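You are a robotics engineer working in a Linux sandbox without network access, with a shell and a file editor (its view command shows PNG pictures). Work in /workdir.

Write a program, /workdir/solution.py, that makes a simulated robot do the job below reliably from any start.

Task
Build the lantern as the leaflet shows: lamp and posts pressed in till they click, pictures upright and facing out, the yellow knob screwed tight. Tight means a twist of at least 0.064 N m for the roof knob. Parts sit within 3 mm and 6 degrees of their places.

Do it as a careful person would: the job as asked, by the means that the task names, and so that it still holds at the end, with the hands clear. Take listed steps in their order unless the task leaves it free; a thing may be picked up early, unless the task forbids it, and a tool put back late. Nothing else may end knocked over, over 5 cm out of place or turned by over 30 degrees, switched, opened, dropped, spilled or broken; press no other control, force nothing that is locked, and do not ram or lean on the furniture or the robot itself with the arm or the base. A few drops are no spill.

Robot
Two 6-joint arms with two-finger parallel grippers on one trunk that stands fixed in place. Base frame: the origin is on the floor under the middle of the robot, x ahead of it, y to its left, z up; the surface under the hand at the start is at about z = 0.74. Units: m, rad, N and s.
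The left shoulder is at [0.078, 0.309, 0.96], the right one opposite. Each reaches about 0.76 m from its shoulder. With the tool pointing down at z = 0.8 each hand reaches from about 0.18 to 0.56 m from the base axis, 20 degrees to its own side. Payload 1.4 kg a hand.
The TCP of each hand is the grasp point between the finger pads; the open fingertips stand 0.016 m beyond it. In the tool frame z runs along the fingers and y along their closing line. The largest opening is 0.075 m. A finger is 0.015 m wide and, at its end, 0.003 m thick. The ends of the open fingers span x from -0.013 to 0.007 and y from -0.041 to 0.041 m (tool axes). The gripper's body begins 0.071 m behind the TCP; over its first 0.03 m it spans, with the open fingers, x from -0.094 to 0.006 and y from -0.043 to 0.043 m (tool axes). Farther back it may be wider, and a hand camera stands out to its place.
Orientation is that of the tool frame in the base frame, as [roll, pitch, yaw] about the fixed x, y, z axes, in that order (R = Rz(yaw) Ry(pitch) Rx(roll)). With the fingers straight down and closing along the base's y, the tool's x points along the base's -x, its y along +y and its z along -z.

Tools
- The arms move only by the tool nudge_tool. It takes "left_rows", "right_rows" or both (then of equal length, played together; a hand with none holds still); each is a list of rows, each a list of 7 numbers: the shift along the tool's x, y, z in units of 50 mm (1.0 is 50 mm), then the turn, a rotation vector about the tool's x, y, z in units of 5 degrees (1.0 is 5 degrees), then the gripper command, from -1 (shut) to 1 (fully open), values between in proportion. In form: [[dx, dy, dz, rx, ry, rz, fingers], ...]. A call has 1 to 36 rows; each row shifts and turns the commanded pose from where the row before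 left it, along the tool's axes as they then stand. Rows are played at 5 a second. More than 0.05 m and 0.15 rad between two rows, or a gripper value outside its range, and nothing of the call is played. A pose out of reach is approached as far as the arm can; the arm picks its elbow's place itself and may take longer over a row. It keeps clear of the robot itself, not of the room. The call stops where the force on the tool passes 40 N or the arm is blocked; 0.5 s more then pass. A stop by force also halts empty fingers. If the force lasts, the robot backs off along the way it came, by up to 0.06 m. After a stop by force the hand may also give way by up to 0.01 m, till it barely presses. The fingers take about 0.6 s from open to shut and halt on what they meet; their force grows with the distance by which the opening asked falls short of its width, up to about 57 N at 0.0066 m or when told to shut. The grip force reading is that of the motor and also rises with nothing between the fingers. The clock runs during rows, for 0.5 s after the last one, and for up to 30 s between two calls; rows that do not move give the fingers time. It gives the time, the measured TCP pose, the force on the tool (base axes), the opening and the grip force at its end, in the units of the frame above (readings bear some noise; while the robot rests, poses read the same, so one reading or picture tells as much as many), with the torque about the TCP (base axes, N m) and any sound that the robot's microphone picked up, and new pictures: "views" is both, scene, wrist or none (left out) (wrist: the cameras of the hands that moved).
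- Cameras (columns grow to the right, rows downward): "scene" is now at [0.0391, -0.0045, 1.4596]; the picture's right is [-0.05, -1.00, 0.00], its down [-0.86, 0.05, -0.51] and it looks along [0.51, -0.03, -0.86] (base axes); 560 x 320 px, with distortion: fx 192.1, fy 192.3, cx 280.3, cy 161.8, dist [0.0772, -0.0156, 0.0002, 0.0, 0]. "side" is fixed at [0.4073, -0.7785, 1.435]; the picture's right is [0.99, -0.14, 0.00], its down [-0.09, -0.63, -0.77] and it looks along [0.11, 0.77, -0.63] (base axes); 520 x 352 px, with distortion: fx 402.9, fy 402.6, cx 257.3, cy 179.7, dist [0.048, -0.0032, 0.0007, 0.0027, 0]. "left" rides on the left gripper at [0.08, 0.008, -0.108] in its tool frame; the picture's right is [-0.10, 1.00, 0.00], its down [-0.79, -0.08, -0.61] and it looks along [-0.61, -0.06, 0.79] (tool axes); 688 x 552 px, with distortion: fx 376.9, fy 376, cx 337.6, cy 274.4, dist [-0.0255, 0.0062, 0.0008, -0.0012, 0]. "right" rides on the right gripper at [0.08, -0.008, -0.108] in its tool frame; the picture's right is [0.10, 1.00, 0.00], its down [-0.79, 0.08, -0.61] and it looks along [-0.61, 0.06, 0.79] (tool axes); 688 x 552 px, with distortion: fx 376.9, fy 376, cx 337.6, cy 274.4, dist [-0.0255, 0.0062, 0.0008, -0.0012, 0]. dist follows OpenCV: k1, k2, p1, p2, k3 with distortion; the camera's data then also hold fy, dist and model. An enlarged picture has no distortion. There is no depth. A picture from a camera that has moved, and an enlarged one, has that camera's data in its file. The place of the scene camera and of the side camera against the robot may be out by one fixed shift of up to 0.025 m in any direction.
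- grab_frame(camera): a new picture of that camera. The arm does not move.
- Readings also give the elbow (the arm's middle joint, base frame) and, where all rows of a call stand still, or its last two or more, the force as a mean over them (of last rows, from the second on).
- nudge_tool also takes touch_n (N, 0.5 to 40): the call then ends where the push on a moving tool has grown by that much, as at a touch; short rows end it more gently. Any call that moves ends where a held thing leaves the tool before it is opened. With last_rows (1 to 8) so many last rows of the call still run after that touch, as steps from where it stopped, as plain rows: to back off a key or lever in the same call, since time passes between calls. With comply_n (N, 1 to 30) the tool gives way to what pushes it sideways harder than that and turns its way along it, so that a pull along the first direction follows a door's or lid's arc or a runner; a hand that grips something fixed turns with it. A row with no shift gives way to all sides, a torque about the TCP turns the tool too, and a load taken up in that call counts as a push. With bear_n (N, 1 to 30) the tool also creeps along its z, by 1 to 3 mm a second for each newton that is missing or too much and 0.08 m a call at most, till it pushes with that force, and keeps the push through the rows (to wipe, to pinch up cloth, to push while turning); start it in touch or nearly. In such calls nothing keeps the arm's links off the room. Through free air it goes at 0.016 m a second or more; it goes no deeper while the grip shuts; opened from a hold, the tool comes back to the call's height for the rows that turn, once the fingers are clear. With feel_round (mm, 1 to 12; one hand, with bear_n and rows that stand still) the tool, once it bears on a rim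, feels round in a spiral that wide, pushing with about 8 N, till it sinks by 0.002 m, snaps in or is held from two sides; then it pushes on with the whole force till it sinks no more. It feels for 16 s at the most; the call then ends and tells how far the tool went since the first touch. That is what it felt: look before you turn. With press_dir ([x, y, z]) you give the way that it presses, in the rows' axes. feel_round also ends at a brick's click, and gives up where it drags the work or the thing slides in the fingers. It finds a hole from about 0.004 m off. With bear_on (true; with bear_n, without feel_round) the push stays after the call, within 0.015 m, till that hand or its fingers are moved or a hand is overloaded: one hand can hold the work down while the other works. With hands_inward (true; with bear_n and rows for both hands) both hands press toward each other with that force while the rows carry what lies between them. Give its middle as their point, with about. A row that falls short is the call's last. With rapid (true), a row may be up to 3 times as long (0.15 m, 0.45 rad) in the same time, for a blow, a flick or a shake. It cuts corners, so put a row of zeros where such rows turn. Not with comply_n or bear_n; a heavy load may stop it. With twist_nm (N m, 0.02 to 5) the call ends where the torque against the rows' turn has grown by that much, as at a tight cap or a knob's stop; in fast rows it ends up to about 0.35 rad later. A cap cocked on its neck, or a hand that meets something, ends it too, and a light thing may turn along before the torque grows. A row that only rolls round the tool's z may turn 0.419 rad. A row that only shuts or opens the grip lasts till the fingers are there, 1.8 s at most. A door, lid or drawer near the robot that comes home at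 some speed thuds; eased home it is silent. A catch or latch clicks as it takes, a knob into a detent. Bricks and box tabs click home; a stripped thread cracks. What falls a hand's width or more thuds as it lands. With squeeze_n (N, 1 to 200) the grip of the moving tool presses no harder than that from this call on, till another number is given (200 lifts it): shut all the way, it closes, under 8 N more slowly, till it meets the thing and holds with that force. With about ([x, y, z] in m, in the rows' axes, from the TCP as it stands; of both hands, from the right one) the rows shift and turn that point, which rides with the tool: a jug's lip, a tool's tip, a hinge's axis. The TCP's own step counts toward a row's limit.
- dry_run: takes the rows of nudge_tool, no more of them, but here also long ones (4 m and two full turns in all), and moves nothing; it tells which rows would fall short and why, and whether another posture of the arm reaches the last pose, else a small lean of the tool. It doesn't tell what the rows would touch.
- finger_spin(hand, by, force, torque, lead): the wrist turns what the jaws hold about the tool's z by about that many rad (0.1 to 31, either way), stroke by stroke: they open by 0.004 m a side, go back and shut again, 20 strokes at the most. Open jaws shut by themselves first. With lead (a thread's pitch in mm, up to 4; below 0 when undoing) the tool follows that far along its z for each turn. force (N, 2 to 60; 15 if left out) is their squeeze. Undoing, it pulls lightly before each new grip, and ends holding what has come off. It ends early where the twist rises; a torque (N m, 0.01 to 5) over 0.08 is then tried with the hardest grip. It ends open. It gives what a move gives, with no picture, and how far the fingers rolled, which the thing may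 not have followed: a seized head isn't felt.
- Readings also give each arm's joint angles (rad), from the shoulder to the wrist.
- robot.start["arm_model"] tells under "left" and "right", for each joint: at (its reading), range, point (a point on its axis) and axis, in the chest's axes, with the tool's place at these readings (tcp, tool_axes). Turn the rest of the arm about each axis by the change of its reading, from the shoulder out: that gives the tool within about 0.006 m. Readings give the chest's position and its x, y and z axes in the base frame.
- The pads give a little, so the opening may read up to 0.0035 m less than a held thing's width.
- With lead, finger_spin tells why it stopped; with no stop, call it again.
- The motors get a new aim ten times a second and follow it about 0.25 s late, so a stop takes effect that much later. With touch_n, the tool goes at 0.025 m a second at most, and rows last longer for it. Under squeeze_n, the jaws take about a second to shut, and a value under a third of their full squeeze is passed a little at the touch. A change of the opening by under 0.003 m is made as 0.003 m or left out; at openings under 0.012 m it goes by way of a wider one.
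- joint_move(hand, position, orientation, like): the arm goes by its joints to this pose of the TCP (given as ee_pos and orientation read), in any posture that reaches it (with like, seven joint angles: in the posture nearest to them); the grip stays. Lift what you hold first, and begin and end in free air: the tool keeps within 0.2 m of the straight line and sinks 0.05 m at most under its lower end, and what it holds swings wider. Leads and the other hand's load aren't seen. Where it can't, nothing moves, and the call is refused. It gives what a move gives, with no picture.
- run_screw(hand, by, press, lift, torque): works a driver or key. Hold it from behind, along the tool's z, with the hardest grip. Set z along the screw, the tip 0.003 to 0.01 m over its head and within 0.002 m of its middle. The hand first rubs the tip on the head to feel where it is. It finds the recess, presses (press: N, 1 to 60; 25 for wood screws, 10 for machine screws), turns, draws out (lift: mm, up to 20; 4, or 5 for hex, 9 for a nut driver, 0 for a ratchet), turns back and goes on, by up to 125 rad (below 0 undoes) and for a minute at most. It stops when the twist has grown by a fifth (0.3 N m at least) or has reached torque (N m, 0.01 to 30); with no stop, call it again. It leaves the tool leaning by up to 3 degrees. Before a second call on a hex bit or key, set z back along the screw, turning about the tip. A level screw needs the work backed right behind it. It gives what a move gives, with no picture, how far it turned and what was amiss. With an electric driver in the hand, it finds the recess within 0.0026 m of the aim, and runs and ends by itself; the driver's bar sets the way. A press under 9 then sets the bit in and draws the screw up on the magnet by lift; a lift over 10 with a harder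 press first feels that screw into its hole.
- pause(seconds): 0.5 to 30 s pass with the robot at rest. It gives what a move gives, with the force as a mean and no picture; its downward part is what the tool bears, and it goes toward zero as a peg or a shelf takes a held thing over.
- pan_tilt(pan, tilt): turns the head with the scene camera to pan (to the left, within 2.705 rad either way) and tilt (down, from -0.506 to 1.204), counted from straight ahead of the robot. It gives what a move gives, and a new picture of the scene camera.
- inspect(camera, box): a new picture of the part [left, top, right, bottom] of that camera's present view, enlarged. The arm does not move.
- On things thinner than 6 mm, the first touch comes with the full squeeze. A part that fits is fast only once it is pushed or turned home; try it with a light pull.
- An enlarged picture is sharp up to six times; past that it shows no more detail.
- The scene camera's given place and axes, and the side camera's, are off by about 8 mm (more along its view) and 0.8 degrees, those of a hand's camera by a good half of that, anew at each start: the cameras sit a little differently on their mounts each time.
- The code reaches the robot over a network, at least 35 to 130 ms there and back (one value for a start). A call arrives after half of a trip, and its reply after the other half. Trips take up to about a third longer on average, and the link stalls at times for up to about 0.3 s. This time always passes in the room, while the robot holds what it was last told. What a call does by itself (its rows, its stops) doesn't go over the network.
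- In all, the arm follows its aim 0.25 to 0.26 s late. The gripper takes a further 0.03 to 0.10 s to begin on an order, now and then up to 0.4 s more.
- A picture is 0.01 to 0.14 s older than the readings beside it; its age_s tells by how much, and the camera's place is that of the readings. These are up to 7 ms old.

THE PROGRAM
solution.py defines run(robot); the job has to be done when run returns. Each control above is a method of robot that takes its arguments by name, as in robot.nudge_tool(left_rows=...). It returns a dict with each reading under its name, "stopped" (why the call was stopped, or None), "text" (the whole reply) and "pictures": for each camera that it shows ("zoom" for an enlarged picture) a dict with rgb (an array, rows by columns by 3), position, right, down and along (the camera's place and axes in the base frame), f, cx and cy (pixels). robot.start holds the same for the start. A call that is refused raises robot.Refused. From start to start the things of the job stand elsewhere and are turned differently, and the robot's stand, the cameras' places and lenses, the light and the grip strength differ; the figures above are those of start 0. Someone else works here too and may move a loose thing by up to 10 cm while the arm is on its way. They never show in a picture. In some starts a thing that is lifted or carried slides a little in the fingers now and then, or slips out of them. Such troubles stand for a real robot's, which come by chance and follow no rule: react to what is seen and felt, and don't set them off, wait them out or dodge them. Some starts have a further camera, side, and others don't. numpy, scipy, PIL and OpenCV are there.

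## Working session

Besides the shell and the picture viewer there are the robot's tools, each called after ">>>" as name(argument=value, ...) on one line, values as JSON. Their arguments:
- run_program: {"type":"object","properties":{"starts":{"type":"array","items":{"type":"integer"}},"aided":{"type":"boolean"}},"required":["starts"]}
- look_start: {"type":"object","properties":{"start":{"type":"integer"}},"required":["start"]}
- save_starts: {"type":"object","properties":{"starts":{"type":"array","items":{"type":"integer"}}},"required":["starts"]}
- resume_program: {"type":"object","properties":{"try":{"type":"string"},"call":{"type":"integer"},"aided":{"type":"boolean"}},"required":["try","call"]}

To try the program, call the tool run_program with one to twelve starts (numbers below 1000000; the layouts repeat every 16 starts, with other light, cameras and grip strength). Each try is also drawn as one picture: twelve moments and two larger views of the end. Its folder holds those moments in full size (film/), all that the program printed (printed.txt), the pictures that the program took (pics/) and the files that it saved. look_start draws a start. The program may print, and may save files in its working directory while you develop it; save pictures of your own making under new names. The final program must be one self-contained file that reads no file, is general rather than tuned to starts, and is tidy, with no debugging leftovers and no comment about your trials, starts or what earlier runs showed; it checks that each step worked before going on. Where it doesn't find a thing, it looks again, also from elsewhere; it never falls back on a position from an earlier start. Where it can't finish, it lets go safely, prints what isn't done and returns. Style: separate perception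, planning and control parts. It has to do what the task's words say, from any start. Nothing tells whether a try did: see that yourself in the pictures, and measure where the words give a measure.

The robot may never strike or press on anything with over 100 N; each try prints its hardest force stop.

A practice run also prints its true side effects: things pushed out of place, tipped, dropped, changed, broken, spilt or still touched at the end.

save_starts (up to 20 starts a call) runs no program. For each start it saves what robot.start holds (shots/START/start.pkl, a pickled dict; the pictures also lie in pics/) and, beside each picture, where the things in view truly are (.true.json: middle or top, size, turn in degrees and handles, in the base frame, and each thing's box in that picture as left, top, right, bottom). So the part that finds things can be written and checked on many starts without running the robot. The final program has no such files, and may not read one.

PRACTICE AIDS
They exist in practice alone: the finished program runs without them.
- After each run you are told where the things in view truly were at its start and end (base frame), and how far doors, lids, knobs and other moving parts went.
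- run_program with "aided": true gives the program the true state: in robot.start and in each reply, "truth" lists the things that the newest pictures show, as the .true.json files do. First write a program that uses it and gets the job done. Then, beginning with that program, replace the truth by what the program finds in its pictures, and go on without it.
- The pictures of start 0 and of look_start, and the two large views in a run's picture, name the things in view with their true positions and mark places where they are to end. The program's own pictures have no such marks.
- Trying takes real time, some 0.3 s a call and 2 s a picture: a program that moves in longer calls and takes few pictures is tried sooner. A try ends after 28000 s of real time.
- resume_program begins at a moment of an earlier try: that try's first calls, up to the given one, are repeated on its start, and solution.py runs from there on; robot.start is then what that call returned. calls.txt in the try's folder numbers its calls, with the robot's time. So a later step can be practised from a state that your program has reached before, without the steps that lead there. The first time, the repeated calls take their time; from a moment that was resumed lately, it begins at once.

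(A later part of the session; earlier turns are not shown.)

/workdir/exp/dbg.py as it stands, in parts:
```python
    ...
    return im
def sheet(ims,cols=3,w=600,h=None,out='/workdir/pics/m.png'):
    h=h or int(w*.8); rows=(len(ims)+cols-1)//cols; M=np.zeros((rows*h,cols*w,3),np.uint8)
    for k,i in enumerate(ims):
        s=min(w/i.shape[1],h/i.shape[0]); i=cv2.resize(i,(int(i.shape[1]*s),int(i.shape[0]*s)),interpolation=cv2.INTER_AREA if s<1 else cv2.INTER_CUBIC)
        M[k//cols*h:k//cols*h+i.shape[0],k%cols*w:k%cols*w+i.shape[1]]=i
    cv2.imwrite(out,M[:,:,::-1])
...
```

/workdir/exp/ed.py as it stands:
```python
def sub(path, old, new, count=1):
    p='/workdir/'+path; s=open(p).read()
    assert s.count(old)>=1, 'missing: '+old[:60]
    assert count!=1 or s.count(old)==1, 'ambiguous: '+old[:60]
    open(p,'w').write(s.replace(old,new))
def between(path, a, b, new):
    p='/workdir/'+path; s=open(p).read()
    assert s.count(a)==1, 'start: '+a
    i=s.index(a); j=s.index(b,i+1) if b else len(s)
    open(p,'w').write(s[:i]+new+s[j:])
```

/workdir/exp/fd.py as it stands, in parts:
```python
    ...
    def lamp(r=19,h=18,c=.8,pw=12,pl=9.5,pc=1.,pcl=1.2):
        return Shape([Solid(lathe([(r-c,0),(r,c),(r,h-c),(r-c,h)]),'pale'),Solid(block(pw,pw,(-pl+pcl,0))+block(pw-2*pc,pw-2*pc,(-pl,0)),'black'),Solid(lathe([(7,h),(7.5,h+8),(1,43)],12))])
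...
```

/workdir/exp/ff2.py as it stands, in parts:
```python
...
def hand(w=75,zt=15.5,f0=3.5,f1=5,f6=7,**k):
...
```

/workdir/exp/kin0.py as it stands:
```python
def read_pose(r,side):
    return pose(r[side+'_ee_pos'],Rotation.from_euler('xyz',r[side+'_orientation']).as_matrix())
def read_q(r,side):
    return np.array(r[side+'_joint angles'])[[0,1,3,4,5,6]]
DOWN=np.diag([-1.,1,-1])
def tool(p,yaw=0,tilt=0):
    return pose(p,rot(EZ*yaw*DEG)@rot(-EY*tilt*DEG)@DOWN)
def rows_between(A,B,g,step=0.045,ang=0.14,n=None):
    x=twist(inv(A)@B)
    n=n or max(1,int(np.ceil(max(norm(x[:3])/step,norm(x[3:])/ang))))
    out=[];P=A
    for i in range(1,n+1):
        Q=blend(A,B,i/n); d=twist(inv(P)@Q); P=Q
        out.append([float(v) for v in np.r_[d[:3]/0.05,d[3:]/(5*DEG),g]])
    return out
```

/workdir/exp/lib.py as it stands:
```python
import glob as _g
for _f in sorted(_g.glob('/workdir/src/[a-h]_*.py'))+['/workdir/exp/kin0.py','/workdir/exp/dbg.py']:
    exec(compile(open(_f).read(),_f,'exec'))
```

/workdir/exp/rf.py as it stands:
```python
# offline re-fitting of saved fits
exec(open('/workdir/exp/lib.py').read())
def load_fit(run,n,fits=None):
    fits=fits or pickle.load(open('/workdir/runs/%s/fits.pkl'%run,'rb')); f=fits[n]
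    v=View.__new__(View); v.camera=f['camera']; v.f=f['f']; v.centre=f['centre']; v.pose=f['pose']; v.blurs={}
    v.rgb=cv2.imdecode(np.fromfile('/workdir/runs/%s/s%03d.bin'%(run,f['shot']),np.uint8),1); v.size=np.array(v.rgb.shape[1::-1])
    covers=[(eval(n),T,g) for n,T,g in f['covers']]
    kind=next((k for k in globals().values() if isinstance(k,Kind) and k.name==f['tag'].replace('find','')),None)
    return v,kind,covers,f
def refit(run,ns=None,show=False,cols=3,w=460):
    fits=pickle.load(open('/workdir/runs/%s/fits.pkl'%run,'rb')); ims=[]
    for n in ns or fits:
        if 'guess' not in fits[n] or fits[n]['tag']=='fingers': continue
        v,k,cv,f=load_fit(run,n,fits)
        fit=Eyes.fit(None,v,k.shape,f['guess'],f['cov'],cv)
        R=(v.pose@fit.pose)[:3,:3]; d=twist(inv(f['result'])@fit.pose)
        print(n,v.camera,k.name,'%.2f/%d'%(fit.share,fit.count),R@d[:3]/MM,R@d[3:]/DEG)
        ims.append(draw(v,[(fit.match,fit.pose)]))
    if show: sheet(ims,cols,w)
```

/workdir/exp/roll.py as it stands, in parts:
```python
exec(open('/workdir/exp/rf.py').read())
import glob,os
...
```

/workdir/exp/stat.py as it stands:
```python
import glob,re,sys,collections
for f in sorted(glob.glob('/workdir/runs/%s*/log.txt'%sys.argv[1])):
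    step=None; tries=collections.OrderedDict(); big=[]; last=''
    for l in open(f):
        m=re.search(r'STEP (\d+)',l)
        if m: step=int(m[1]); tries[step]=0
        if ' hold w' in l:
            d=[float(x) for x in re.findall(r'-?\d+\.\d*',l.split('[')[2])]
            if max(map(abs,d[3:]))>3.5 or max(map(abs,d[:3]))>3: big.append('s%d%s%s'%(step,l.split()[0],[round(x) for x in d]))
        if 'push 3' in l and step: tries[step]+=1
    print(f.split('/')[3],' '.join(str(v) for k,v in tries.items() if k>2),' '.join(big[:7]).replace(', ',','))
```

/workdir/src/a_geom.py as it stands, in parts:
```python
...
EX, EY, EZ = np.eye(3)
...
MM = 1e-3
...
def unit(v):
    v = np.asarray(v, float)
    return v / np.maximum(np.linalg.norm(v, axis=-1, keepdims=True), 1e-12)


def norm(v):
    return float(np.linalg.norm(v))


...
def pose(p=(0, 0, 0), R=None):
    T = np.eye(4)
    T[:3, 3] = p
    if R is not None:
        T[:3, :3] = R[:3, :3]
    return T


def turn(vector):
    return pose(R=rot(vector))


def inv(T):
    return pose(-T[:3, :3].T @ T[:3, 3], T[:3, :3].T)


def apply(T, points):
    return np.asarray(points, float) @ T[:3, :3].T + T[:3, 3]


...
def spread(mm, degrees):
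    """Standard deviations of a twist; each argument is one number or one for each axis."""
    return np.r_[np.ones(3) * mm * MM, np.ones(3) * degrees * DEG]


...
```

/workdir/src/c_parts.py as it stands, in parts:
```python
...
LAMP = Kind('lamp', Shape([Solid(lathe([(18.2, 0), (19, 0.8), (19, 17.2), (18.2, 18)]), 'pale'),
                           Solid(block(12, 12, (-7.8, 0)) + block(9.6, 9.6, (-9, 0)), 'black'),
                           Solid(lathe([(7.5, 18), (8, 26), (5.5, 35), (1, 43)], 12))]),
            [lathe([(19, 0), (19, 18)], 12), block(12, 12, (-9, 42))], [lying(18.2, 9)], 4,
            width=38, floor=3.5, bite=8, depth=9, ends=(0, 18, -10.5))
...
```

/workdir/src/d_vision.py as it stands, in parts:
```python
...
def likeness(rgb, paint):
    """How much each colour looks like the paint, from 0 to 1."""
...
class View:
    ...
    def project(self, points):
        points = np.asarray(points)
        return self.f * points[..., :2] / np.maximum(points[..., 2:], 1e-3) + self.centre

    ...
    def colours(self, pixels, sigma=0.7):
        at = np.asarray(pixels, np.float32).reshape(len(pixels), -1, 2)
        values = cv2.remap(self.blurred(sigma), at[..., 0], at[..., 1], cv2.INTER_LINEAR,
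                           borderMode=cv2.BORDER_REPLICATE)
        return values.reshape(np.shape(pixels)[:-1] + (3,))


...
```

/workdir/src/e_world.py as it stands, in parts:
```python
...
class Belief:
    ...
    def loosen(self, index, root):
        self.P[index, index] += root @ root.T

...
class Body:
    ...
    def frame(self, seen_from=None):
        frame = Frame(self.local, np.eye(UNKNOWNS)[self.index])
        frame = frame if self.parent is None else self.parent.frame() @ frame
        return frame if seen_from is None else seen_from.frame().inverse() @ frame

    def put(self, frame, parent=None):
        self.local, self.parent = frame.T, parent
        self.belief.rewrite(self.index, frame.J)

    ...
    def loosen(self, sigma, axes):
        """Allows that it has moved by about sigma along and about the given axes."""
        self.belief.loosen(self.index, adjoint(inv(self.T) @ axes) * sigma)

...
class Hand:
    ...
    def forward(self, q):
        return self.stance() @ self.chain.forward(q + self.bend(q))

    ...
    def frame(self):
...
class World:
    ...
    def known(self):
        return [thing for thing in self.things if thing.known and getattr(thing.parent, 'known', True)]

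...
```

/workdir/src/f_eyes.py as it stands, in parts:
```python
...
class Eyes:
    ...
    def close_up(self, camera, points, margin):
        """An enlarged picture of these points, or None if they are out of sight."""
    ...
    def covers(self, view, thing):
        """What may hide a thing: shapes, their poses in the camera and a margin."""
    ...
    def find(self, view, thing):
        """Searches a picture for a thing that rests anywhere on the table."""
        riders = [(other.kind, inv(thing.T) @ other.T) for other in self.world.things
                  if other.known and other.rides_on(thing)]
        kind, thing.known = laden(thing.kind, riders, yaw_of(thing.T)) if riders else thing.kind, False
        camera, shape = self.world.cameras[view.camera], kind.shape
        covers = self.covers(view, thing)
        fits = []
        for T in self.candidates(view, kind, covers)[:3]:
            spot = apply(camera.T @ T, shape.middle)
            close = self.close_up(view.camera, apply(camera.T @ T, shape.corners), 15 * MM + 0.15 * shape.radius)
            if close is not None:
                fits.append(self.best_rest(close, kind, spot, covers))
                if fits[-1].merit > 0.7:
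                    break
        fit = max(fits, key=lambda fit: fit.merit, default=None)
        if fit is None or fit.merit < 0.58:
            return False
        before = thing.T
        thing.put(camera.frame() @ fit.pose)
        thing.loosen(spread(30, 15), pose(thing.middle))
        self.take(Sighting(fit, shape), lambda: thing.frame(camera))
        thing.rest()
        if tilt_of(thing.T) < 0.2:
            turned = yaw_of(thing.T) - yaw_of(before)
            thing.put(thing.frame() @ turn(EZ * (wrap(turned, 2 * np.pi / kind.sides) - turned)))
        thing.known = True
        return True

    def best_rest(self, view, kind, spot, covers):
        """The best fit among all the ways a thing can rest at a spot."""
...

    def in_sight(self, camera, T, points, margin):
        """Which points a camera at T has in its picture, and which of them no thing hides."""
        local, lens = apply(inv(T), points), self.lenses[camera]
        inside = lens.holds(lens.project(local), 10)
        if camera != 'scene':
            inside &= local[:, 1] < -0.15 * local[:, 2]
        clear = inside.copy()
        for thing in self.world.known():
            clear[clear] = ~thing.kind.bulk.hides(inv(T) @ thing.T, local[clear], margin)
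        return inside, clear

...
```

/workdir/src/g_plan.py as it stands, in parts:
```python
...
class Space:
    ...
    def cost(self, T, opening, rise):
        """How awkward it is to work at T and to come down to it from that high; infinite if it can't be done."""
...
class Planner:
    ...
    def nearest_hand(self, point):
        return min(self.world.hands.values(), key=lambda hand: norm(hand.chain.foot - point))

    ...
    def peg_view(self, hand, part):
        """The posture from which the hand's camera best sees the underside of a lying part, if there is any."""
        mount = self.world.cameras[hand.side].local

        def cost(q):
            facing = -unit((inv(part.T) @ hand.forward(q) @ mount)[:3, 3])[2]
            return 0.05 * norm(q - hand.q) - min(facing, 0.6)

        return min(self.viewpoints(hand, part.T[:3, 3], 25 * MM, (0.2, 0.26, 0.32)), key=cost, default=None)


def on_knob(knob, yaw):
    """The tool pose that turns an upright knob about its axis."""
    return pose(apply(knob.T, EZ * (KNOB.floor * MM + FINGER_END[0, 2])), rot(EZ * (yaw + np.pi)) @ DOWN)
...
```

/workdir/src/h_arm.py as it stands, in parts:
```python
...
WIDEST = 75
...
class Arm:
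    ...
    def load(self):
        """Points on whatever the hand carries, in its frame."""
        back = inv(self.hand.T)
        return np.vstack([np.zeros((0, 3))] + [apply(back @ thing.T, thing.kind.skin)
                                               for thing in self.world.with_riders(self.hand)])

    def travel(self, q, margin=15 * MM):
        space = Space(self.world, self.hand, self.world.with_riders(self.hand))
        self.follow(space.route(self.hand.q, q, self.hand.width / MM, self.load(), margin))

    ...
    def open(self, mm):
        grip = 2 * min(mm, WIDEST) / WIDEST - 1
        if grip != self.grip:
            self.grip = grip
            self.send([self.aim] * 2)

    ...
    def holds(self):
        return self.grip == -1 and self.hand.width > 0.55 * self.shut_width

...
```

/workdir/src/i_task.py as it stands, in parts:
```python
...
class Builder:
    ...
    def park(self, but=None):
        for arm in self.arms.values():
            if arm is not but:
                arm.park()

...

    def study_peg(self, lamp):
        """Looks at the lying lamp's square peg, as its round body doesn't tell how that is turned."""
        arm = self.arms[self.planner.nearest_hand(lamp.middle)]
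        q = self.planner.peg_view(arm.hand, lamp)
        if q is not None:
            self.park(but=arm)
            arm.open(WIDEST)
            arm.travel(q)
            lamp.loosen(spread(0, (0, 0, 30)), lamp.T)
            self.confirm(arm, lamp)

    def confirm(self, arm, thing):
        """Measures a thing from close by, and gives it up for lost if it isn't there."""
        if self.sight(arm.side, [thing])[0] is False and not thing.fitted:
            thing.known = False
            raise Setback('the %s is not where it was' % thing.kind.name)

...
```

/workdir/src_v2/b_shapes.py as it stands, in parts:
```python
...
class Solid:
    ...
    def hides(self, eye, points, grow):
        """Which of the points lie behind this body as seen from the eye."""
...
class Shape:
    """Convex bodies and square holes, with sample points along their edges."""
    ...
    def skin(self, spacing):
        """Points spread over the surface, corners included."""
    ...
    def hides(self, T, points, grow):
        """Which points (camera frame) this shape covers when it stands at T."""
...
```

```bash
cd /workdir && cat exp/dev.py exp/lib.py | head -150; ls runs | tail -30
```

```text
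# ================================================================ DEV
import pickle, time, traceback, os
np.set_printoptions(precision=1, suppress=True, linewidth=220)
DEV = dict(n=0, calls=0, truth={}, t0=time.time(), t=0)
def say(*a):
    with open('log.txt', 'a') as f: print('[%d]' % DEV['calls'], *a, file=f)
def _draw(view, m, T):
    im = view.rgb.copy()
    if len(m.local):
        e, _ = m.errors(T)
        for p, w, ee in zip(view.project(apply(T, m.local)), m.weight, e):
            c = (0, 255, 0) if w > 0 and abs(ee) < 1.2 else (255, 0, 255) if w > 0 else (0, 80, 255)
            if abs(p).max() < 5000: cv2.circle(im, tuple((p * 16).round().astype(int).tolist()), 14, c, -1, cv2.LINE_AA, 4)
    return im
def _save(tag, view, fit, extra):
    DEV['n'] += 1
    name = 'v%03d_%s_%s' % (DEV['n'], view.camera, tag.replace(' ', ''))
    cv2.imwrite(name + '.jpg', _draw(view, fit.match, fit.pose)[:, :, ::-1], [1, 85])
    DEV.setdefault('fits', {})[DEV['n']] = dict(tag=tag, camera=view.camera, f=view.f, centre=view.centre, pose=view.pose, shot=view.shot, result=fit.pose, **extra)
    return name[:4]
def _names(covers):
    names = {id(v.shape): k + '.shape' for k, v in globals().items() if isinstance(v, Kind)}
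    names.update({id(PALM): 'PALM', id(CAMERA_MOUNT): 'CAMERA_MOUNT'}); names.update({id(l): 'LINKS[%d]' % i for i, l in enumerate(LINKS)})
    return [(names.get(id(s)) or 'fingers(%d)' % round(2 * (s.corners[:, 1].max() / MM - FINGER_SECTIONS[-1][3])), T, g) for s, T, g in covers]
def hook(cls, name):
    def deco(f):
        old = getattr(cls, name)
        setattr(cls, name, lambda *a, **k: f(old, *a, **k))
    return deco
@hook(View, '__init__')
def _(old, self, camera, picture):
    old(self, camera, picture); self.shot = DEV['shot'] = DEV.get('shot', 0) + 1
    if KEEP: DEV.setdefault('shots', {})[self.shot] = cv2.imencode('.jpg', self.rgb, [1, 97, cv2.IMWRITE_JPEG_SAMPLING_FACTOR, cv2.IMWRITE_JPEG_SAMPLING_FACTOR_444])[1].tobytes()
@hook(Eyes, 'fit')
def _(old, self, view, shape, guess, covariance, covers):
    f = old(self, view, shape, guess, covariance, covers); DEV['fit'] = (f, dict(guess=guess, cov=covariance, covers=_names(covers))); return f
@hook(Belief, 'surprise')
def _(old, *a):
    s = old(*a); DEV.setdefault('su', []).append(round(s)); return s
@hook(Eyes, 'measure')
def _(old, self, view, thing, *a, **k):
    DEV['fit'] = None; DEV['su'] = []; C = self.world.cameras[view.camera].T
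    ok = old(self, view, thing, *a, **k)
    if DEV['fit']:
        f, ex = DEV['fit']; d = twist(inv(ex['guess']) @ f.pose); R = (C @ f.pose)[:3, :3]
        say('   ', _save(thing.kind.name, view, f, ex), view.camera, thing.kind.name, 'ok' if ok else 'NOT SEEN', '%.2f/%d' % (f.share, f.count), DEV['su'], R @ d[:3] / MM, R @ d[3:] / DEG)
    return ok
@hook(Eyes, 'mount_wrist')
def _(old, self, side):
    DEV['su'] = []; ok = old(self, side); f, ex = DEV['fit']
    say('   ', _save('fingers', f.match.view, f, ex), 'mount', side, ok, '%.2f' % f.share, DEV['su']); return ok
@hook(Eyes, 'best_rest')
def _(old, self, view, kind, spot, covers):
    f = old(self, view, kind, spot, covers); T = self.world.cameras[view.camera].T
    say('   ', _save('find' + kind.name, view, f, dict(spot=spot, cam=T, covers=_names(covers))), 'find', view.camera, kind.name, '%.2f/%d' % (f.share, f.count), apply(T @ f.pose, kind.shape.middle) / MM, 'yaw %.0f tilt %.0f' % (yaw_of(T @ f.pose) / DEG, tilt_of(T @ f.pose) / DEG))
    return f
@hook(Arm, 'glide')
def _(old, self, postures, *a, **k):
    try: return old(self, postures, *a, **k)
    finally:
        point = DEV.get('point', PAD); T = self.hand.forward(postures[-1]); DEV.setdefault('tries', []).append((apply(self.hand.T, point) - apply(T, point)) / MM)
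        if VERBOSE: say('      glide', len(postures), DEV['tries'][-1], 'dq', ((self.hand.q - postures[-1]) * 1e3).round().astype(int), 'lag', (self.lag() * 1e3).round().astype(int))
@hook(Arm, 'push')
def _(old, self, force, point, *a, **k):
    T = self.hand.T; r = old(self, force, point, *a, **k)
    say('      push', force, (apply(self.hand.T, point) - apply(T, point)) / MM)
    return r
VERBOSE = False
@hook(Arm, 'settle')
def _(old, self, T, tolerance, point=PAD, *a, **k):
    DEV['point'] = point; DEV['tries'] = []; r = old(self, T, tolerance, point, *a, **k); DEV['point'] = PAD
    if DEV['tries']: say('    settle', np.linalg.norm(np.array(DEV['tries'])[:, :2], axis=1), (apply(self.hand.T, point) - apply(T, point)) / MM, rotvec(self.hand.T @ inv(T)) / DEG)
    return r
@hook(Planner, 'next_move')
def _(old, self, thing, *a, **k):
    t = time.time(); m = old(self, thing, *a, **k); g = m.grasp.tool
    say('  PLAN %s from %s %s w%.0f c=%.1f tilt %.0f yaw %.0f -> %s %s %.1fs' % (thing.kind.name, thing.middle / MM, m.hand.side, m.grasp.width, m.cost, angle_about(g[:3, 1], -EZ, g[:3, 2]) / DEG, np.arctan2(-g[0, 1], g[1, 1]) / DEG, m.goal[:3, 3] / MM, '' if m.final else 'STAGE', time.time() - t))
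    return m
@hook(Setback, '__init__')
def _(old, self, *a): old(self, *a); say('  SETBACK', a[0][:80])
@hook(Builder, 'watch')
def _(old, self, arm, fitting):
    old(self, arm, fitting); say('  watch', twist(fitting.miss()) / spread(1, 1), 'aside %.1f' % (fitting.aside() / MM))
@hook(Builder, 'check_hold')
def _(old, self, arm, part, *o):
    L = part.local; r = old(self, arm, part, *o); d = twist(part.local @ inv(L)) / spread(1, 1)
    if abs(d).max() > 1.5 or not o: say('  hold', 'w %.1f' % (arm.hand.width / MM), d, r)
    return r
@hook(Builder, 'leave')
def _(old, self, fitting):
    try: old(self, fitting)
    finally: say('  left', fitting.part.known, fitting.part.clicked, twist(fitting.miss()) / spread(1, 1))
@hook(Arm, 'close')
def _(old, self, *a):
    r = old(self, *a); k = self.world.knob; say('  closed %.1f' % r, k.local[:3, 3] / MM if k.parent is self.world.roof else ''); return r
@hook(Arm, 'wring')
def _(old, self, *a):
    q = self.hand.q[5]; r = old(self, *a); say('  wring %.2f moved %.0f mrad' % (r, 1e3 * (self.hand.q[5] - q))); return r
@hook(Planner, 'stroke')
def _(old, self, *a):
    r = old(self, *a); say('  stroke', len(r)); return r
@hook(Builder, 'search')
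def _(old, self, thing):
    say('  SEARCH', thing.kind.name); return old(self, thing)
class Spy:
    def __init__(self, robot): DEV['robot'] = robot
    def __reduce__(self): return (str, ('robot',))
    def __getattr__(self, name):
        robot = DEV['robot']; f = getattr(robot, name)
        if name in ('start', 'Refused'): return f
        def call(**k):
            DEV['calls'] += 1
            try: r = f(**k)
            except robot.Refused as e: say('REFUSED', name, e); raise
            DEV['t'] = r.get('t', DEV['t']); DEV['last'] = r
            if name not in ('inspect', 'grab_frame', 'pan_tilt'):
                odd = [l for l in r['text'].split('\n') if l.split(':')[0] not in robot.start and 'allow' not in l and 'mean' not in l and 'queeze' not in l]
                if odd or r['stopped']: say('    >>', name, [l[:150] for l in odd])
            return r
        return call
def truth(b, *names):
    r = DEV['robot'].grab_frame(camera='scene'); DEV['calls'] += 1
    for t in r.get('truth', {}).get('things', []) if isinstance(r.get('truth'), dict) else r.get('truth', []):
        if not names or any(n in t['name'] for n in names):
            near = min(b.world.known(), key=lambda th: norm(th.middle - t['centre']) + (th.kind.name != t['name'].split()[-1]))
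            say('    TRUTH', t['name'], np.array(t['centre']) / MM, t.get('yaw'), t.get('tilt'), 'mine off', (near.middle - t['centre']) / MM, '%.1f' % (yaw_of(near.T) / DEG))
class _P(pickle.Pickler):
    def persistent_id(self, o):
        if isinstance(o, Spy): return 'Spy'
        if isinstance(o, Kind): return next(k for k, v in globals().items() if v is o)
        if isinstance(o, type) and globals().get(o.__name__) is o and o.__module__ == Spy.__module__: return o.__name__
class _U(pickle.Unpickler):
    def persistent_load(self, k): return Spy(DEV['robot']) if k == 'Spy' else globals()[k]
def checkpoint(b, index):
    for v in b.eyes.lenses.values(): v.blurs = {}; v.rgb = v.rgb[:2, :2]
    _P(open('state_%d.pkl' % DEV['calls'], 'wb')).dump((b, index, DEV['calls']))
def run(robot):
    first = 0
    if RESUME:
        DEV['robot'] = robot; b, first, DEV['calls'] = _U(open(RESUME, 'rb')).load()
    else: b = Builder(Spy(robot))
    try:
        for i, (name, step) in list(enumerate(b.steps()))[first:LAST]:
            say('STEP', i, name, 'real %.0fs' % (time.time() - DEV['t0']))
            if i: checkpoint(b, i)
            if hasattr(b, 'attempt'):
                if not b.attempt(step): say('GAVE UP', name); print('GAVE UP', name); break
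            else: step()
031_start0
032_start0
033_start0
034_start0
035_start0
036_start1
036_start2
036_start3
036_start4
037_start10
037_start11
037_start12
037_start13
037_start14
037_start17
037_start19
037_start5
037_start6
037_start7
037_start8
037_start9
038_start10
038_start11
038_start12
038_start13
038_start14
038_start15
038_start6
038_start8
038_start9
```

```bash
cd /workdir && cat exp/lib.py; sed -n 150,200p exp/dev.py; grep -h "find scene lamp\|find left lamp\|find right lamp" runs/03[678]_*/log.txt | head -60
```

```text
import glob as _g
for _f in sorted(_g.glob('/workdir/src/[a-h]_*.py'))+['/workdir/exp/kin0.py','/workdir/exp/dbg.py']:
    exec(compile(open(_f).read(),_f,'exec'))
            else: step()
        else: say("ALL DONE"); checkpoint(b, LAST)
        if 'extra' in globals(): extra(b)
        elif LAST == 99: b.attempt(b.stand_clear)
        if 'truth' in robot.start and b.world.known(): truth(b)
    except Exception: traceback.print_exc(file=__import__('sys').stdout)
    print('END real %.0fs cpu %.0fs' % (time.time() - DEV['t0'], time.process_time()))
    pickle.dump(DEV.get('fits'), open('fits.pkl', 'wb'))
    for k, v in DEV.get('shots', {}).items(): open('s%03d.bin' % k, 'wb').write(v)
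[16]     v009 find scene lamp 1.00/71 [444.5 357.  758.2] yaw -27 tilt 90
[16]     v009 find scene lamp 1.00/79 [505.7  41.1 758. ] yaw 164 tilt 90
[15]     v008 find scene lamp 1.00/82 [495.4 -94.1 755.1] yaw 109 tilt 91
[15]     v008 find scene lamp 0.99/78 [374.7 320.5 759.3] yaw -128 tilt 90
[15]     v008 find scene lamp 1.00/62 [557.2   7.3 759.5] yaw -76 tilt 90
[16]     v009 find scene lamp 0.97/80 [ 278.2 -228.2  755.3] yaw 143 tilt 90
[18]     v011 find scene lamp 1.00/62 [500.2 190.  754.7] yaw 117 tilt 90
[17]     v010 find scene lamp 1.00/82 [ 250.9 -199.8  759. ] yaw -174 tilt 90
[15]     v008 find scene lamp 1.00/33 [521.3 284.1 758.8] yaw -59 tilt 90
[16]     v009 find scene lamp 1.00/70 [430.7 346.3 757.5] yaw -156 tilt 89
[15]     v008 find scene lamp 1.00/82 [510.1 -83.9 754.8] yaw 96 tilt 91
[17]     v009 find scene lamp 0.97/76 [310.2 331.  760. ] yaw 52 tilt 90
[15]     v008 find scene lamp 0.94/62 [354.3 323.4 759.1] yaw -21 tilt 90
[15]     v008 find scene lamp 1.00/63 [495.9 393.5 759.4] yaw -53 tilt 90
[15]     v008 find scene lamp 1.00/80 [481.   10.8 757.3] yaw -5 tilt 90
[14]     v007 find scene lamp 1.00/62 [584.2  11.  760. ] yaw 55 tilt 90
[14]     v007 find scene lamp 0.97/80 [ 279.  -228.9  755.1] yaw 84 tilt 90
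[14]     v007 find scene lamp 1.00/62 [502.6 190.3 754.9] yaw 132 tilt 90
[14]     v007 find scene lamp 1.00/82 [ 253.2 -199.   758.5] yaw 148 tilt 90
[14]     v007 find scene lamp 1.00/33 [527.7 285.1 758.7] yaw -34 tilt 90
[14]     v007 find scene lamp 1.00/79 [360.3 349.5 757.2] yaw -147 tilt 90
[14]     v007 find scene lamp 0.89/62 [356.1 322.5 760.3] yaw 148 tilt 90
[14]     v007 find scene lamp 1.00/80 [482.9  10.6 758.3] yaw -5 tilt 90
[14]     v007 find scene lamp 0.98/71 [584.7 397.6 756.7] yaw -163 tilt 90
```

```bash
cd /workdir && cat exp/dbg.py | head -60; cat > exp/lampv.py <<'EOF'
exec(open('/workdir/exp/rf.py').read())
import glob,os
ims=[]
for d in sorted(glob.glob('/workdir/runs/03[678]_*')):
    run=os.path.basename(d)
    try: fits=pickle.load(open(d+'/fits.pkl','rb'))
    except Exception as e: print(run,e); continue
    n=next(n for n in fits if fits[n]['tag']=='findlamp')
    v,k,cv,f=load_fit(run,n,fits)
    T=f['result']; c=v.project(apply(T,[0,0,9*MM])); s=v.f/T[2,3]*0.05
    M=np.array([[130/s,0,130-c[0]*130/s],[0,130/s,130-c[1]*130/s]])
    im=cv2.warpAffine(v.rgb,M,(260,260))
    for p,col in (([0,0,-7*MM],(255,0,0)),([0,0,32*MM],(0,255,0))):
        q=M@np.r_[v.project(apply(T,p)),1]; cv2.circle(im,tuple(q.round().astype(int).tolist()),2,col,-1)
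    cv2.putText(im,run,(2,12),0,0.45,(0,0,255),1)
    ims.append(im)
while len(ims)%6: ims.append(ims[0]*0)
cv2.imwrite('/workdir/pics/m.png',np.vstack([np.hstack(ims[i:i+6]) for i in range(0,len(ims),6)])[:,:,::-1])
EOF
python exp/lampv.py
```

```text
import pickle,json,glob,time
np.set_printoptions(precision=2,suppress=True,linewidth=200)
def draw(view,matches,scale=1,crop=False):
    im=cv2.resize(view.rgb,None,fx=scale,fy=scale,interpolation=cv2.INTER_CUBIC).copy(); allp=[]
    for m,T in matches:
        if not len(m.local): continue
        e,_=m.errors(T); px=view.project(apply(T,m.local)); allp.append(px)
        for p,w,ee in zip(px,m.weight,e):
            c=(0,255,0) if w>0 and abs(ee)<1.2 else (255,0,255) if w>0 else (0,80,255)
            cv2.circle(im,tuple(((p+.5)*scale*16-8).round().astype(int)),20,c,-1,cv2.LINE_AA,4)
    if crop and allp:
        p=np.vstack(allp)*scale; a=np.maximum(p.min(0)-30,0).astype(int); b=(p.max(0)+30).astype(int); im=im[a[1]:b[1],a[0]:b[0]]
    return im
def sheet(ims,cols=3,w=600,h=None,out='/workdir/pics/m.png'):
    h=h or int(w*.8); rows=(len(ims)+cols-1)//cols; M=np.zeros((rows*h,cols*w,3),np.uint8)
    for k,i in enumerate(ims):
        s=min(w/i.shape[1],h/i.shape[0]); i=cv2.resize(i,(int(i.shape[1]*s),int(i.shape[0]*s)),interpolation=cv2.INTER_AREA if s<1 else cv2.INTER_CUBIC)
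        M[k//cols*h:k//cols*h+i.shape[0],k%cols*w:k%cols*w+i.shape[1]]=i
    cv2.imwrite(out,M[:,:,::-1])
def load_view(f,cam='x'):
    p=json.load(open(f.replace('.png','.json'))); p['rgb']=cv2.imread(f)[:,:,::-1].copy(); return View(cam,p)
def cov(mm,deg):
    return np.diag(np.r_[np.ones(3)*np.array(mm)*MM,np.ones(3)*np.array(deg)*DEG]**2)
def fit_dims(make,d0,data,iters=5,reach=5,free=None,C=None):
    """data: list of [view,T,covers]; joint least squares over poses and dims"""
    d=dict(d0); keys=free or list(d)
    for it in range(iters):
        sh=make(**d); r=max(2*max(1,sh.roughness*6000),reach*.75**it); H=np.eye(len(keys))*0.5; g=np.zeros(len(keys))
        shs=[make(**{**d,k:d[k]+1e-3}) for k in keys]
        from scipy.spatial import cKDTree
        dP=[]
        for s2 in shs:
            dist,j=cKDTree(s2.points).query(sh.points); dP.append(np.where(dist[:,None]<1e-5,(s2.points[j]-sh.points)/1e-3,0))
        tree=cKDTree(sh.points); keep=[]
        for item in data:
            v,T,cv=item
            m=EdgeMatch(v,sh,T,r,cv,True); e,J=m.errors(T); w=m.weight/(1+(e/(r*.4))**2)**2
            idx=tree.query(m.local)[1]
            Jd=np.array([(J[:,:3]*p[idx]).sum(1) for p in dP]).T
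            A=(J.T*w)@J+np.linalg.inv(C if C is not None else cov(3,1)); B=(J.T*w)@Jd; a=J.T@(w*e)
            H+=(Jd.T*w)@Jd-B.T@np.linalg.solve(A,B); g+=Jd.T@(w*e)-B.T@np.linalg.solve(A,a); keep.append((A,B,a))
        dd=-np.linalg.solve(H,g)
        for item,(A,B,a) in zip(data,keep): item[1]=item[1]@untwist(-np.linalg.solve(A,a+B@dd))
        for k,x in zip(keys,dd): d[k]+=x
    sd=np.sqrt(np.diag(np.linalg.inv(H)))*.5
    print({k:'%.2f+-%.2f'%(d[k],s) for k,s in zip(keys,sd)})
    return dTraceback (most recent call last):
  File "/workdir/exp/lampv.py", line 8, in <module>
    n=next(n for n in fits if fits[n]['tag']=='findlamp')
StopIteration
```

View /workdir/pics/m.png

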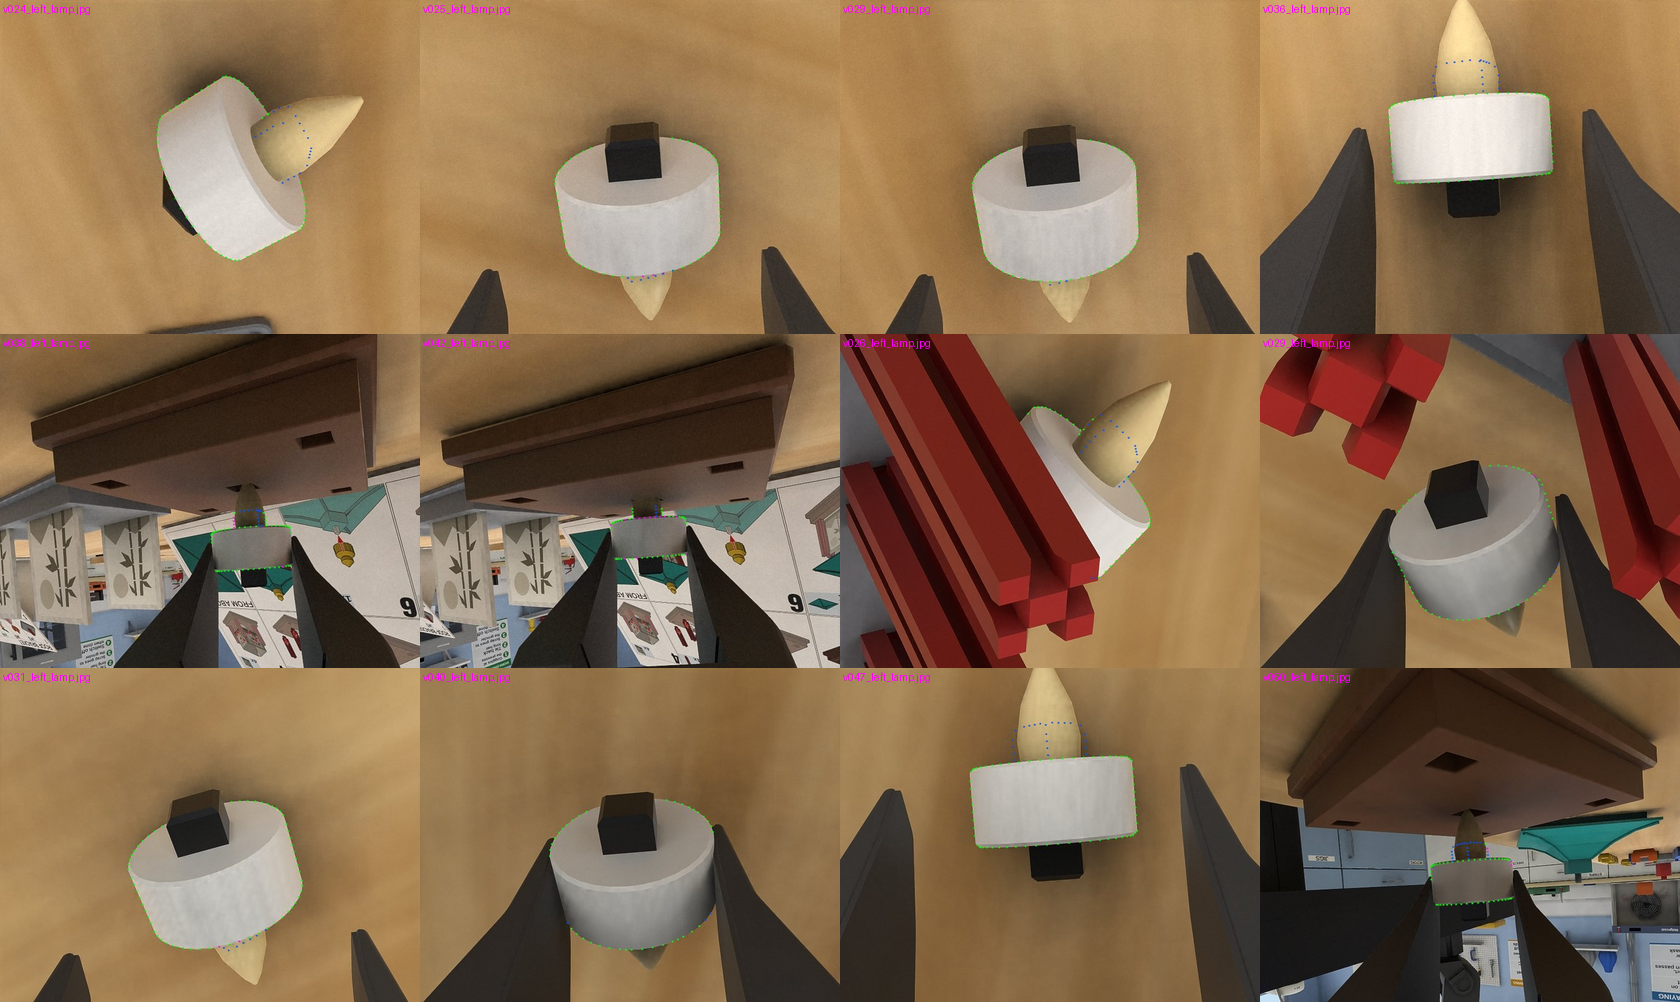

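```bash
cd /workdir && sed -i "s/n=next(n for n in fits if fits\[n\]\['tag'\]=='findlamp')/n=next((n for n in fits if fits[n]['tag']=='findlamp'),None)\n    if n is None: continue/" exp/lampv.py && python exp/lampv.py
```

```text
(no output)
```

View /workdir/pics/m.png

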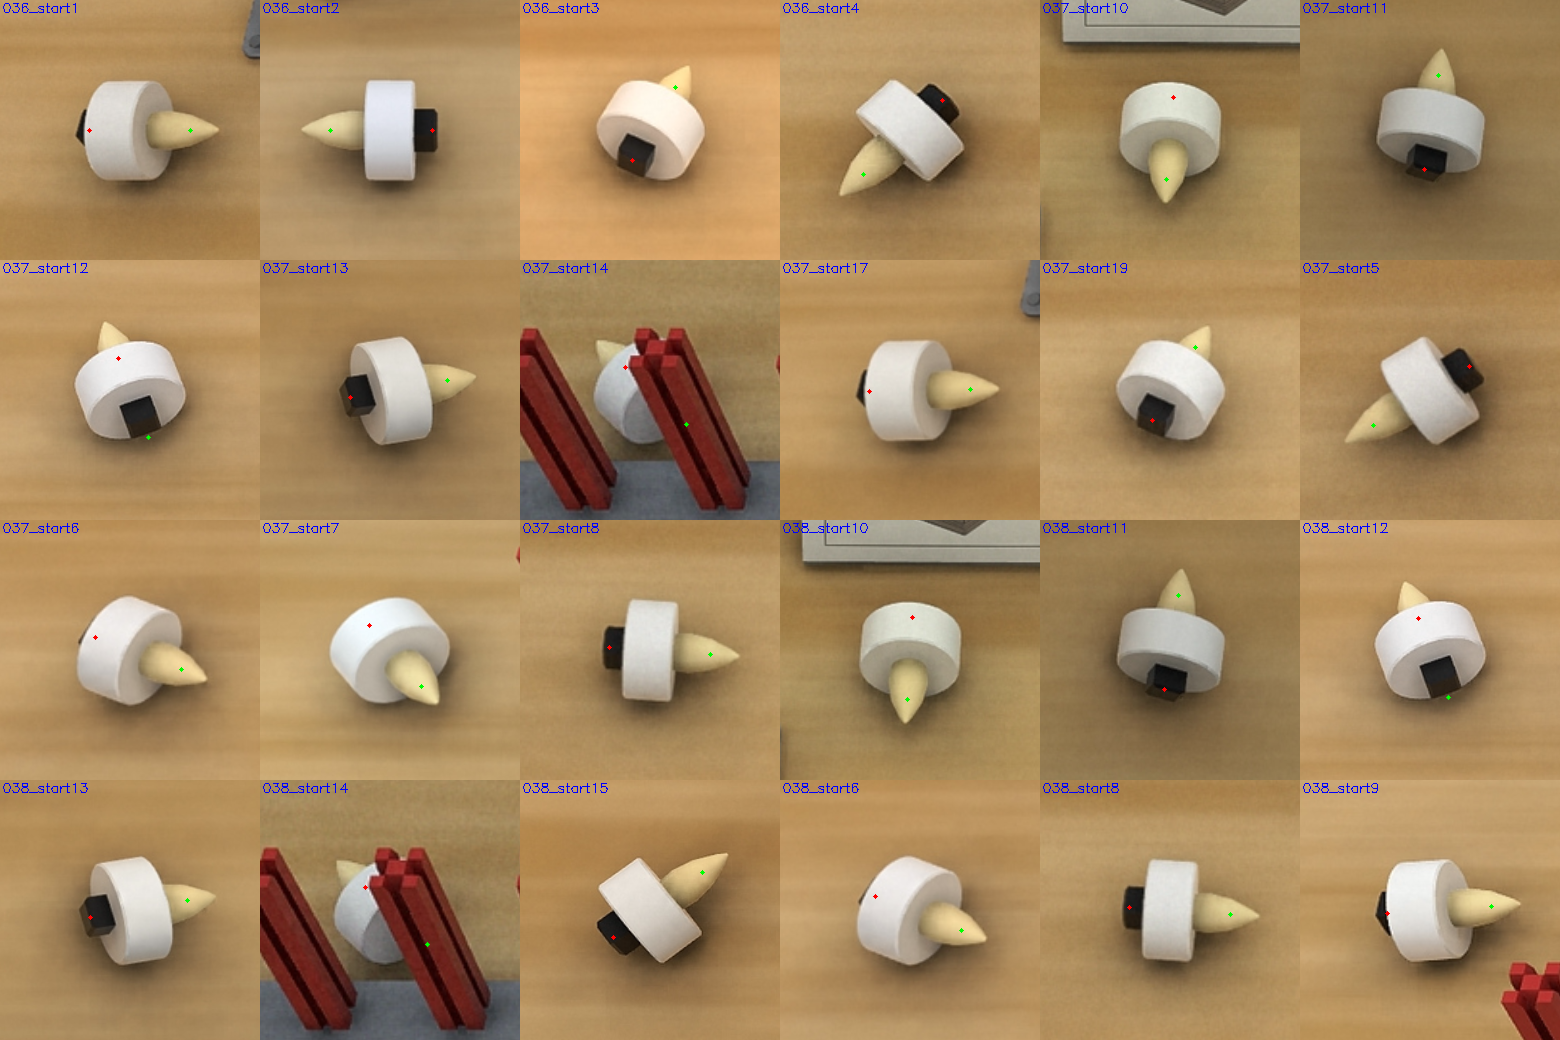

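```bash
cd /workdir && for d in runs/03[678]_*; do echo $d $(grep -h "STEP\|left the\|slipped" $d/log.txt | grep -B1 "left the\|slipped" | grep -v '^--' | cut -c1-110 | tr '\n' '|' | cut -c1-400); done; python exp/stat.py 037 | cut -c1-260
```

```text
runs/036_start1
runs/036_start2
runs/036_start3
runs/036_start4
runs/037_start10
runs/037_start11 [106] STEP 4 the base real 179s|[146] >> nudge_tool ['stopped in row 8 (right hand): the held thing left the tool; the commanded pose is n|
runs/037_start12
runs/037_start13
runs/037_start14
runs/037_start17
runs/037_start19
runs/037_start5
runs/037_start6
runs/037_start7
runs/037_start8
runs/037_start9
runs/038_start10
runs/038_start11 [111] STEP 4 the base real 196s|[152] >> nudge_tool ['stopped in row 9 (right hand): the held thing left the tool; the commanded pose is n|
runs/038_start12
runs/038_start13
runs/038_start14
runs/038_start15 [117] STEP 4 the base real 216s|[160] >> nudge_tool ['stopped in row 9 (right hand): the held thing left the tool; the commanded pose is n|
runs/038_start6
runs/038_start8 [121] STEP 4 the base real 231s|[138] >> nudge_tool ['stopped in row 9 (right hand): the held thing left the tool; the commanded pose is n|
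runs/038_start9
037_start10 6 0 1 1 1 1 2 2 2 2 2 1 
037_start11 1 1 1 1 1 1 2 2 3 2 2 1 
037_start12  
037_start13 4 0 1 1 1 1 2 2 2 3 2 1 
037_start14 0 s3[53][-1,0,0,1,0,-10]
037_start17 1 0 1 1 1 1 2 2 2 3 2 1 s12[429][4,0,1,0,-1,0] s14[593][2,0,0,0,-4,0]
037_start19 1 0 1 1 1 1 2 2 2 2 2 1 
037_start5 3 0 1 1 2 1 2 2 2 2 2 1 
037_start6 24 s3[69][-2,1,3,-1,5,0] s3[77][-1,-6,2,-18,-2,-11]
037_start7 1 0 1 1 1 1 1 2 2 2 2 1 
037_start8 24 
037_start9  
```

```bash
cd /workdir && cat > /tmp/e.py <<'EOF'
exec(open('/workdir/exp/ed.py').read())
sub('src/f_eyes.py','''    def in_sight(self, camera''','''    def reverse_lamp(self, camera, lamp):
        """Turns the lamp's frame end for end if the black peg shows at its other end; tells whether it did."""
        view = self.close_up(camera, [lamp.middle], 45 * MM)
        if view is None:
            return False
        body, peg = LAMP.shape.solids[:2]
        flip = pose(2 * body.middle) @ turn(EY * np.pi)
        seen, blackness = lamp.frame(self.world.cameras[camera]).T, []
        for T in (seen, seen @ flip):
            points = apply(T, 0.8 * Shape([peg]).skin(2 * MM) + 0.2 * peg.middle)
            for shape, place, grow in self.covers(view, lamp) + [(Shape([body]), T, 0.5 * MM)]:
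                points = points[~shape.hides(place, points, grow) & view.holds(view.project(points))]
            blackness.append(len(points) and np.sum(likeness(view.colours(view.project(points)), 'black') - 0.6))
        if blackness[1] > blackness[0]:
            lamp.put(lamp.frame() @ flip)
        return blackness[1] > blackness[0]

    def in_sight(self, camera''')
between('src/i_task.py','    def study_peg(self','    def confirm(self','''    def study_peg(self, lamp):
        """Looks at the lying lamp's square peg, as its round body doesn't tell how that is turned."""
        arm = self.arms[self.planner.nearest_hand(lamp.middle)]
        self.park(but=arm)
        for _ in range(2):
            if (q := self.planner.peg_view(arm.hand, lamp)) is None:
                return
            arm.open(WIDEST)
            arm.travel(q)
            lamp.loosen(spread(0, (0, 0, 30)), lamp.T)
            self.confirm(arm, lamp)
            if not self.eyes.reverse_lamp(arm.side, lamp):
                return

''')
sub('src/f_eyes.py','''        thing.known = True
        return True

    def best_rest''','''        elif kind is LAMP:
            self.reverse_lamp(view.camera, thing)
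        thing.known = True
        return True

    def best_rest''')
between('src/g_plan.py','        def cost(q):\n            facing','        return min(self.viewpoints','''        def cost(q):
            back = inv(hand.forward(q) @ mount)
            facing = -unit(inv(back @ part.T)[:3, 3])[2]
            corners = apply(back @ part.T, part.kind.bulk.corners)
            hidden = np.any([other.kind.bulk.hides(back @ other.T, corners, 2 * MM)
                             for other in self.world.known() if other is not part], axis=0)
            return 0.05 * norm(q - hand.q) - min(facing, 0.6) + hidden.mean()

''')
EOF
python /tmp/e.py; cat exp/ed.py; grep -n "def peg_view" -A16 src/g_plan.py
cat > exp/lampf.py <<'EOF'
exec(open('/workdir/exp/rf.py').read())
import glob,os
body, peg = LAMP.shape.solids[:2]
flip = pose(2 * body.middle) @ turn(EY * np.pi)
print(flip, len(Shape([peg]).skin(2 * MM)))
def ev(view,seen,covers):
    bl=[]
    for T in (seen, seen @ flip):
        points = apply(T, 0.8 * Shape([peg]).skin(2 * MM) + 0.2 * peg.middle)
        for shape, place, grow in covers + [(Shape([body]), T, 0.5 * MM)]:
            points = points[~shape.hides(place, points, grow) & view.holds(view.project(points))]
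        bl.append(len(points) and np.sum(likeness(view.colours(view.project(points)), 'black') - 0.6))
    return bl
for d in sorted(glob.glob('/workdir/runs/03[678]_*')):
    run=os.path.basename(d)
    fits=pickle.load(open(d+'/fits.pkl','rb'))
    ns=[n for n in fits if fits[n]['tag'] in('findlamp','lamp')][:5]
    out=[]
    for n in ns:
        v,k,cv,f=load_fit(run,n,fits)
        out.append('%s %4.0f %4.0f |'%(v.camera[0],*ev(v,f['result'],cv)))
    print(run,*out)
EOF
python exp/lampf.py
```

```text
def sub(path, old, new, count=1):
    p='/workdir/'+path; s=open(p).read()
    assert s.count(old)>=1, 'missing: '+old[:60]
    assert count!=1 or s.count(old)==1, 'ambiguous: '+old[:60]
    open(p,'w').write(s.replace(old,new))
def between(path, a, b, new):
    p='/workdir/'+path; s=open(p).read()
    assert s.count(a)==1, 'start: '+a
    i=s.index(a); j=s.index(b,i+1) if b else len(s)
    open(p,'w').write(s[:i]+new+s[j:])
354:    def peg_view(self, hand, part):
355-        """The posture from which the hand's camera best sees the underside of a lying part, if there is any."""
356-        mount = self.world.cameras[hand.side].local
357-
358-        def cost(q):
359-            back = inv(hand.forward(q) @ mount)
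360-            facing = -unit(inv(back @ part.T)[:3, 3])[2]
361-            corners = apply(back @ part.T, part.kind.bulk.corners)
362-            hidden = np.any([other.kind.bulk.hides(back @ other.T, corners, 2 * MM)
363-                             for other in self.world.known() if other is not part], axis=0)
364-            return 0.05 * norm(q - hand.q) - min(facing, 0.6) + hidden.mean()
365-
366-        return min(self.viewpoints(hand, part.T[:3, 3], 25 * MM, (0.2, 0.26, 0.32)), key=cost, default=None)
367-
368-
369-def on_knob(knob, yaw):
370-    """The tool pose that turns an upright knob about its axis."""
[[-1.    0.    0.   -0.  ]
 [ 0.    1.    0.   -0.  ]
 [-0.    0.   -1.    0.02]
 [ 0.    0.    0.    1.  ]] 170
036_start1 s    4  -98 | s    4  -98 | l    0  -96 | l    0  -97 | l    0 -101 |
036_start2 s   68  -70 | s   68  -70 | r   61  -56 | r   33   -6 | r   32  -33 |
036_start3 s   63    0 | s   62    0 | r   61    0 | r   67    0 | r   64    0 |
036_start4 s   40  -89 | s   41  -88 | l    0 -102 | l    0  -73 | l    0  -88 |
037_start10 s    0 -101 | s    0 -101 | r    0 -102 | r    0  -41 | r    0  -58 |
037_start11 s   68  -13 | s   68  -13 | r   66  -25 | r   65   -1 | r   63    3 |
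037_start12 s    0   68 |
037_start13 s   64  -25 | s   63  -26 | l   68    0 | l   68    0 | l   68    0 |
037_start14 s    0    0 | s    0    0 | l    0   66 | l    0   51 | l    0   66 |
037_start17 s    4 -100 | s    5 -100 | l    0 -101 | l    0 -102 | l    0 -102 |
037_start19 s   67    0 | s   67    0 | r   67    0 | r   68    0 | r   68    0 |
037_start5 s   67  -56 | s   67  -56 | l   43  -41 | l   42  -22 | l   42   -9 |
037_start6 s    0 -102 | s    0 -101 | l   44  -43 | l   38  -30 | l   36   -9 |
037_start7 s    0 -102 | s    0 -102 | l    0 -102 | l    0 -102 | l    0 -102 |
037_start8 s   44  -91 | s   44  -91 | l   68  -58 | l   56  -39 | l   44  -23 |
037_start9
038_start10 s    0 -101 | s    0 -101 | l   45  -81 | r    0 -102 | r    0  -25 |
038_start11 s   68  -13 | s   68  -13 | r   65   -8 | r   66  -26 | r   66   -0 |
038_start12 s    0   68 | s    0   68 | l  -99    8 | l    0   59 | l    0   61 |
038_start13 s   62  -26 | s   62  -26 | r   63  -27 | l   68    0 | l   68    0 |
038_start14 s    0    0 | s    0    0 | l  -82    0 | l    0   66 | l    0   26 |
038_start15 s   46  -93 | s   47  -95 | l   68    0 | l   67    0 | l   68    0 |
038_start6 s    0 -102 | s    0 -102 | l   68    0 | l   44  -35 | l   42  -18 |
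038_start8 s   44  -95 | s   44  -90 | l   68    0 | l   66    0 | l   68    0 |
038_start9 s   11  -98 | s   11 -100 | l   66    0 | l   68  -58 | l   54  -26 |
```

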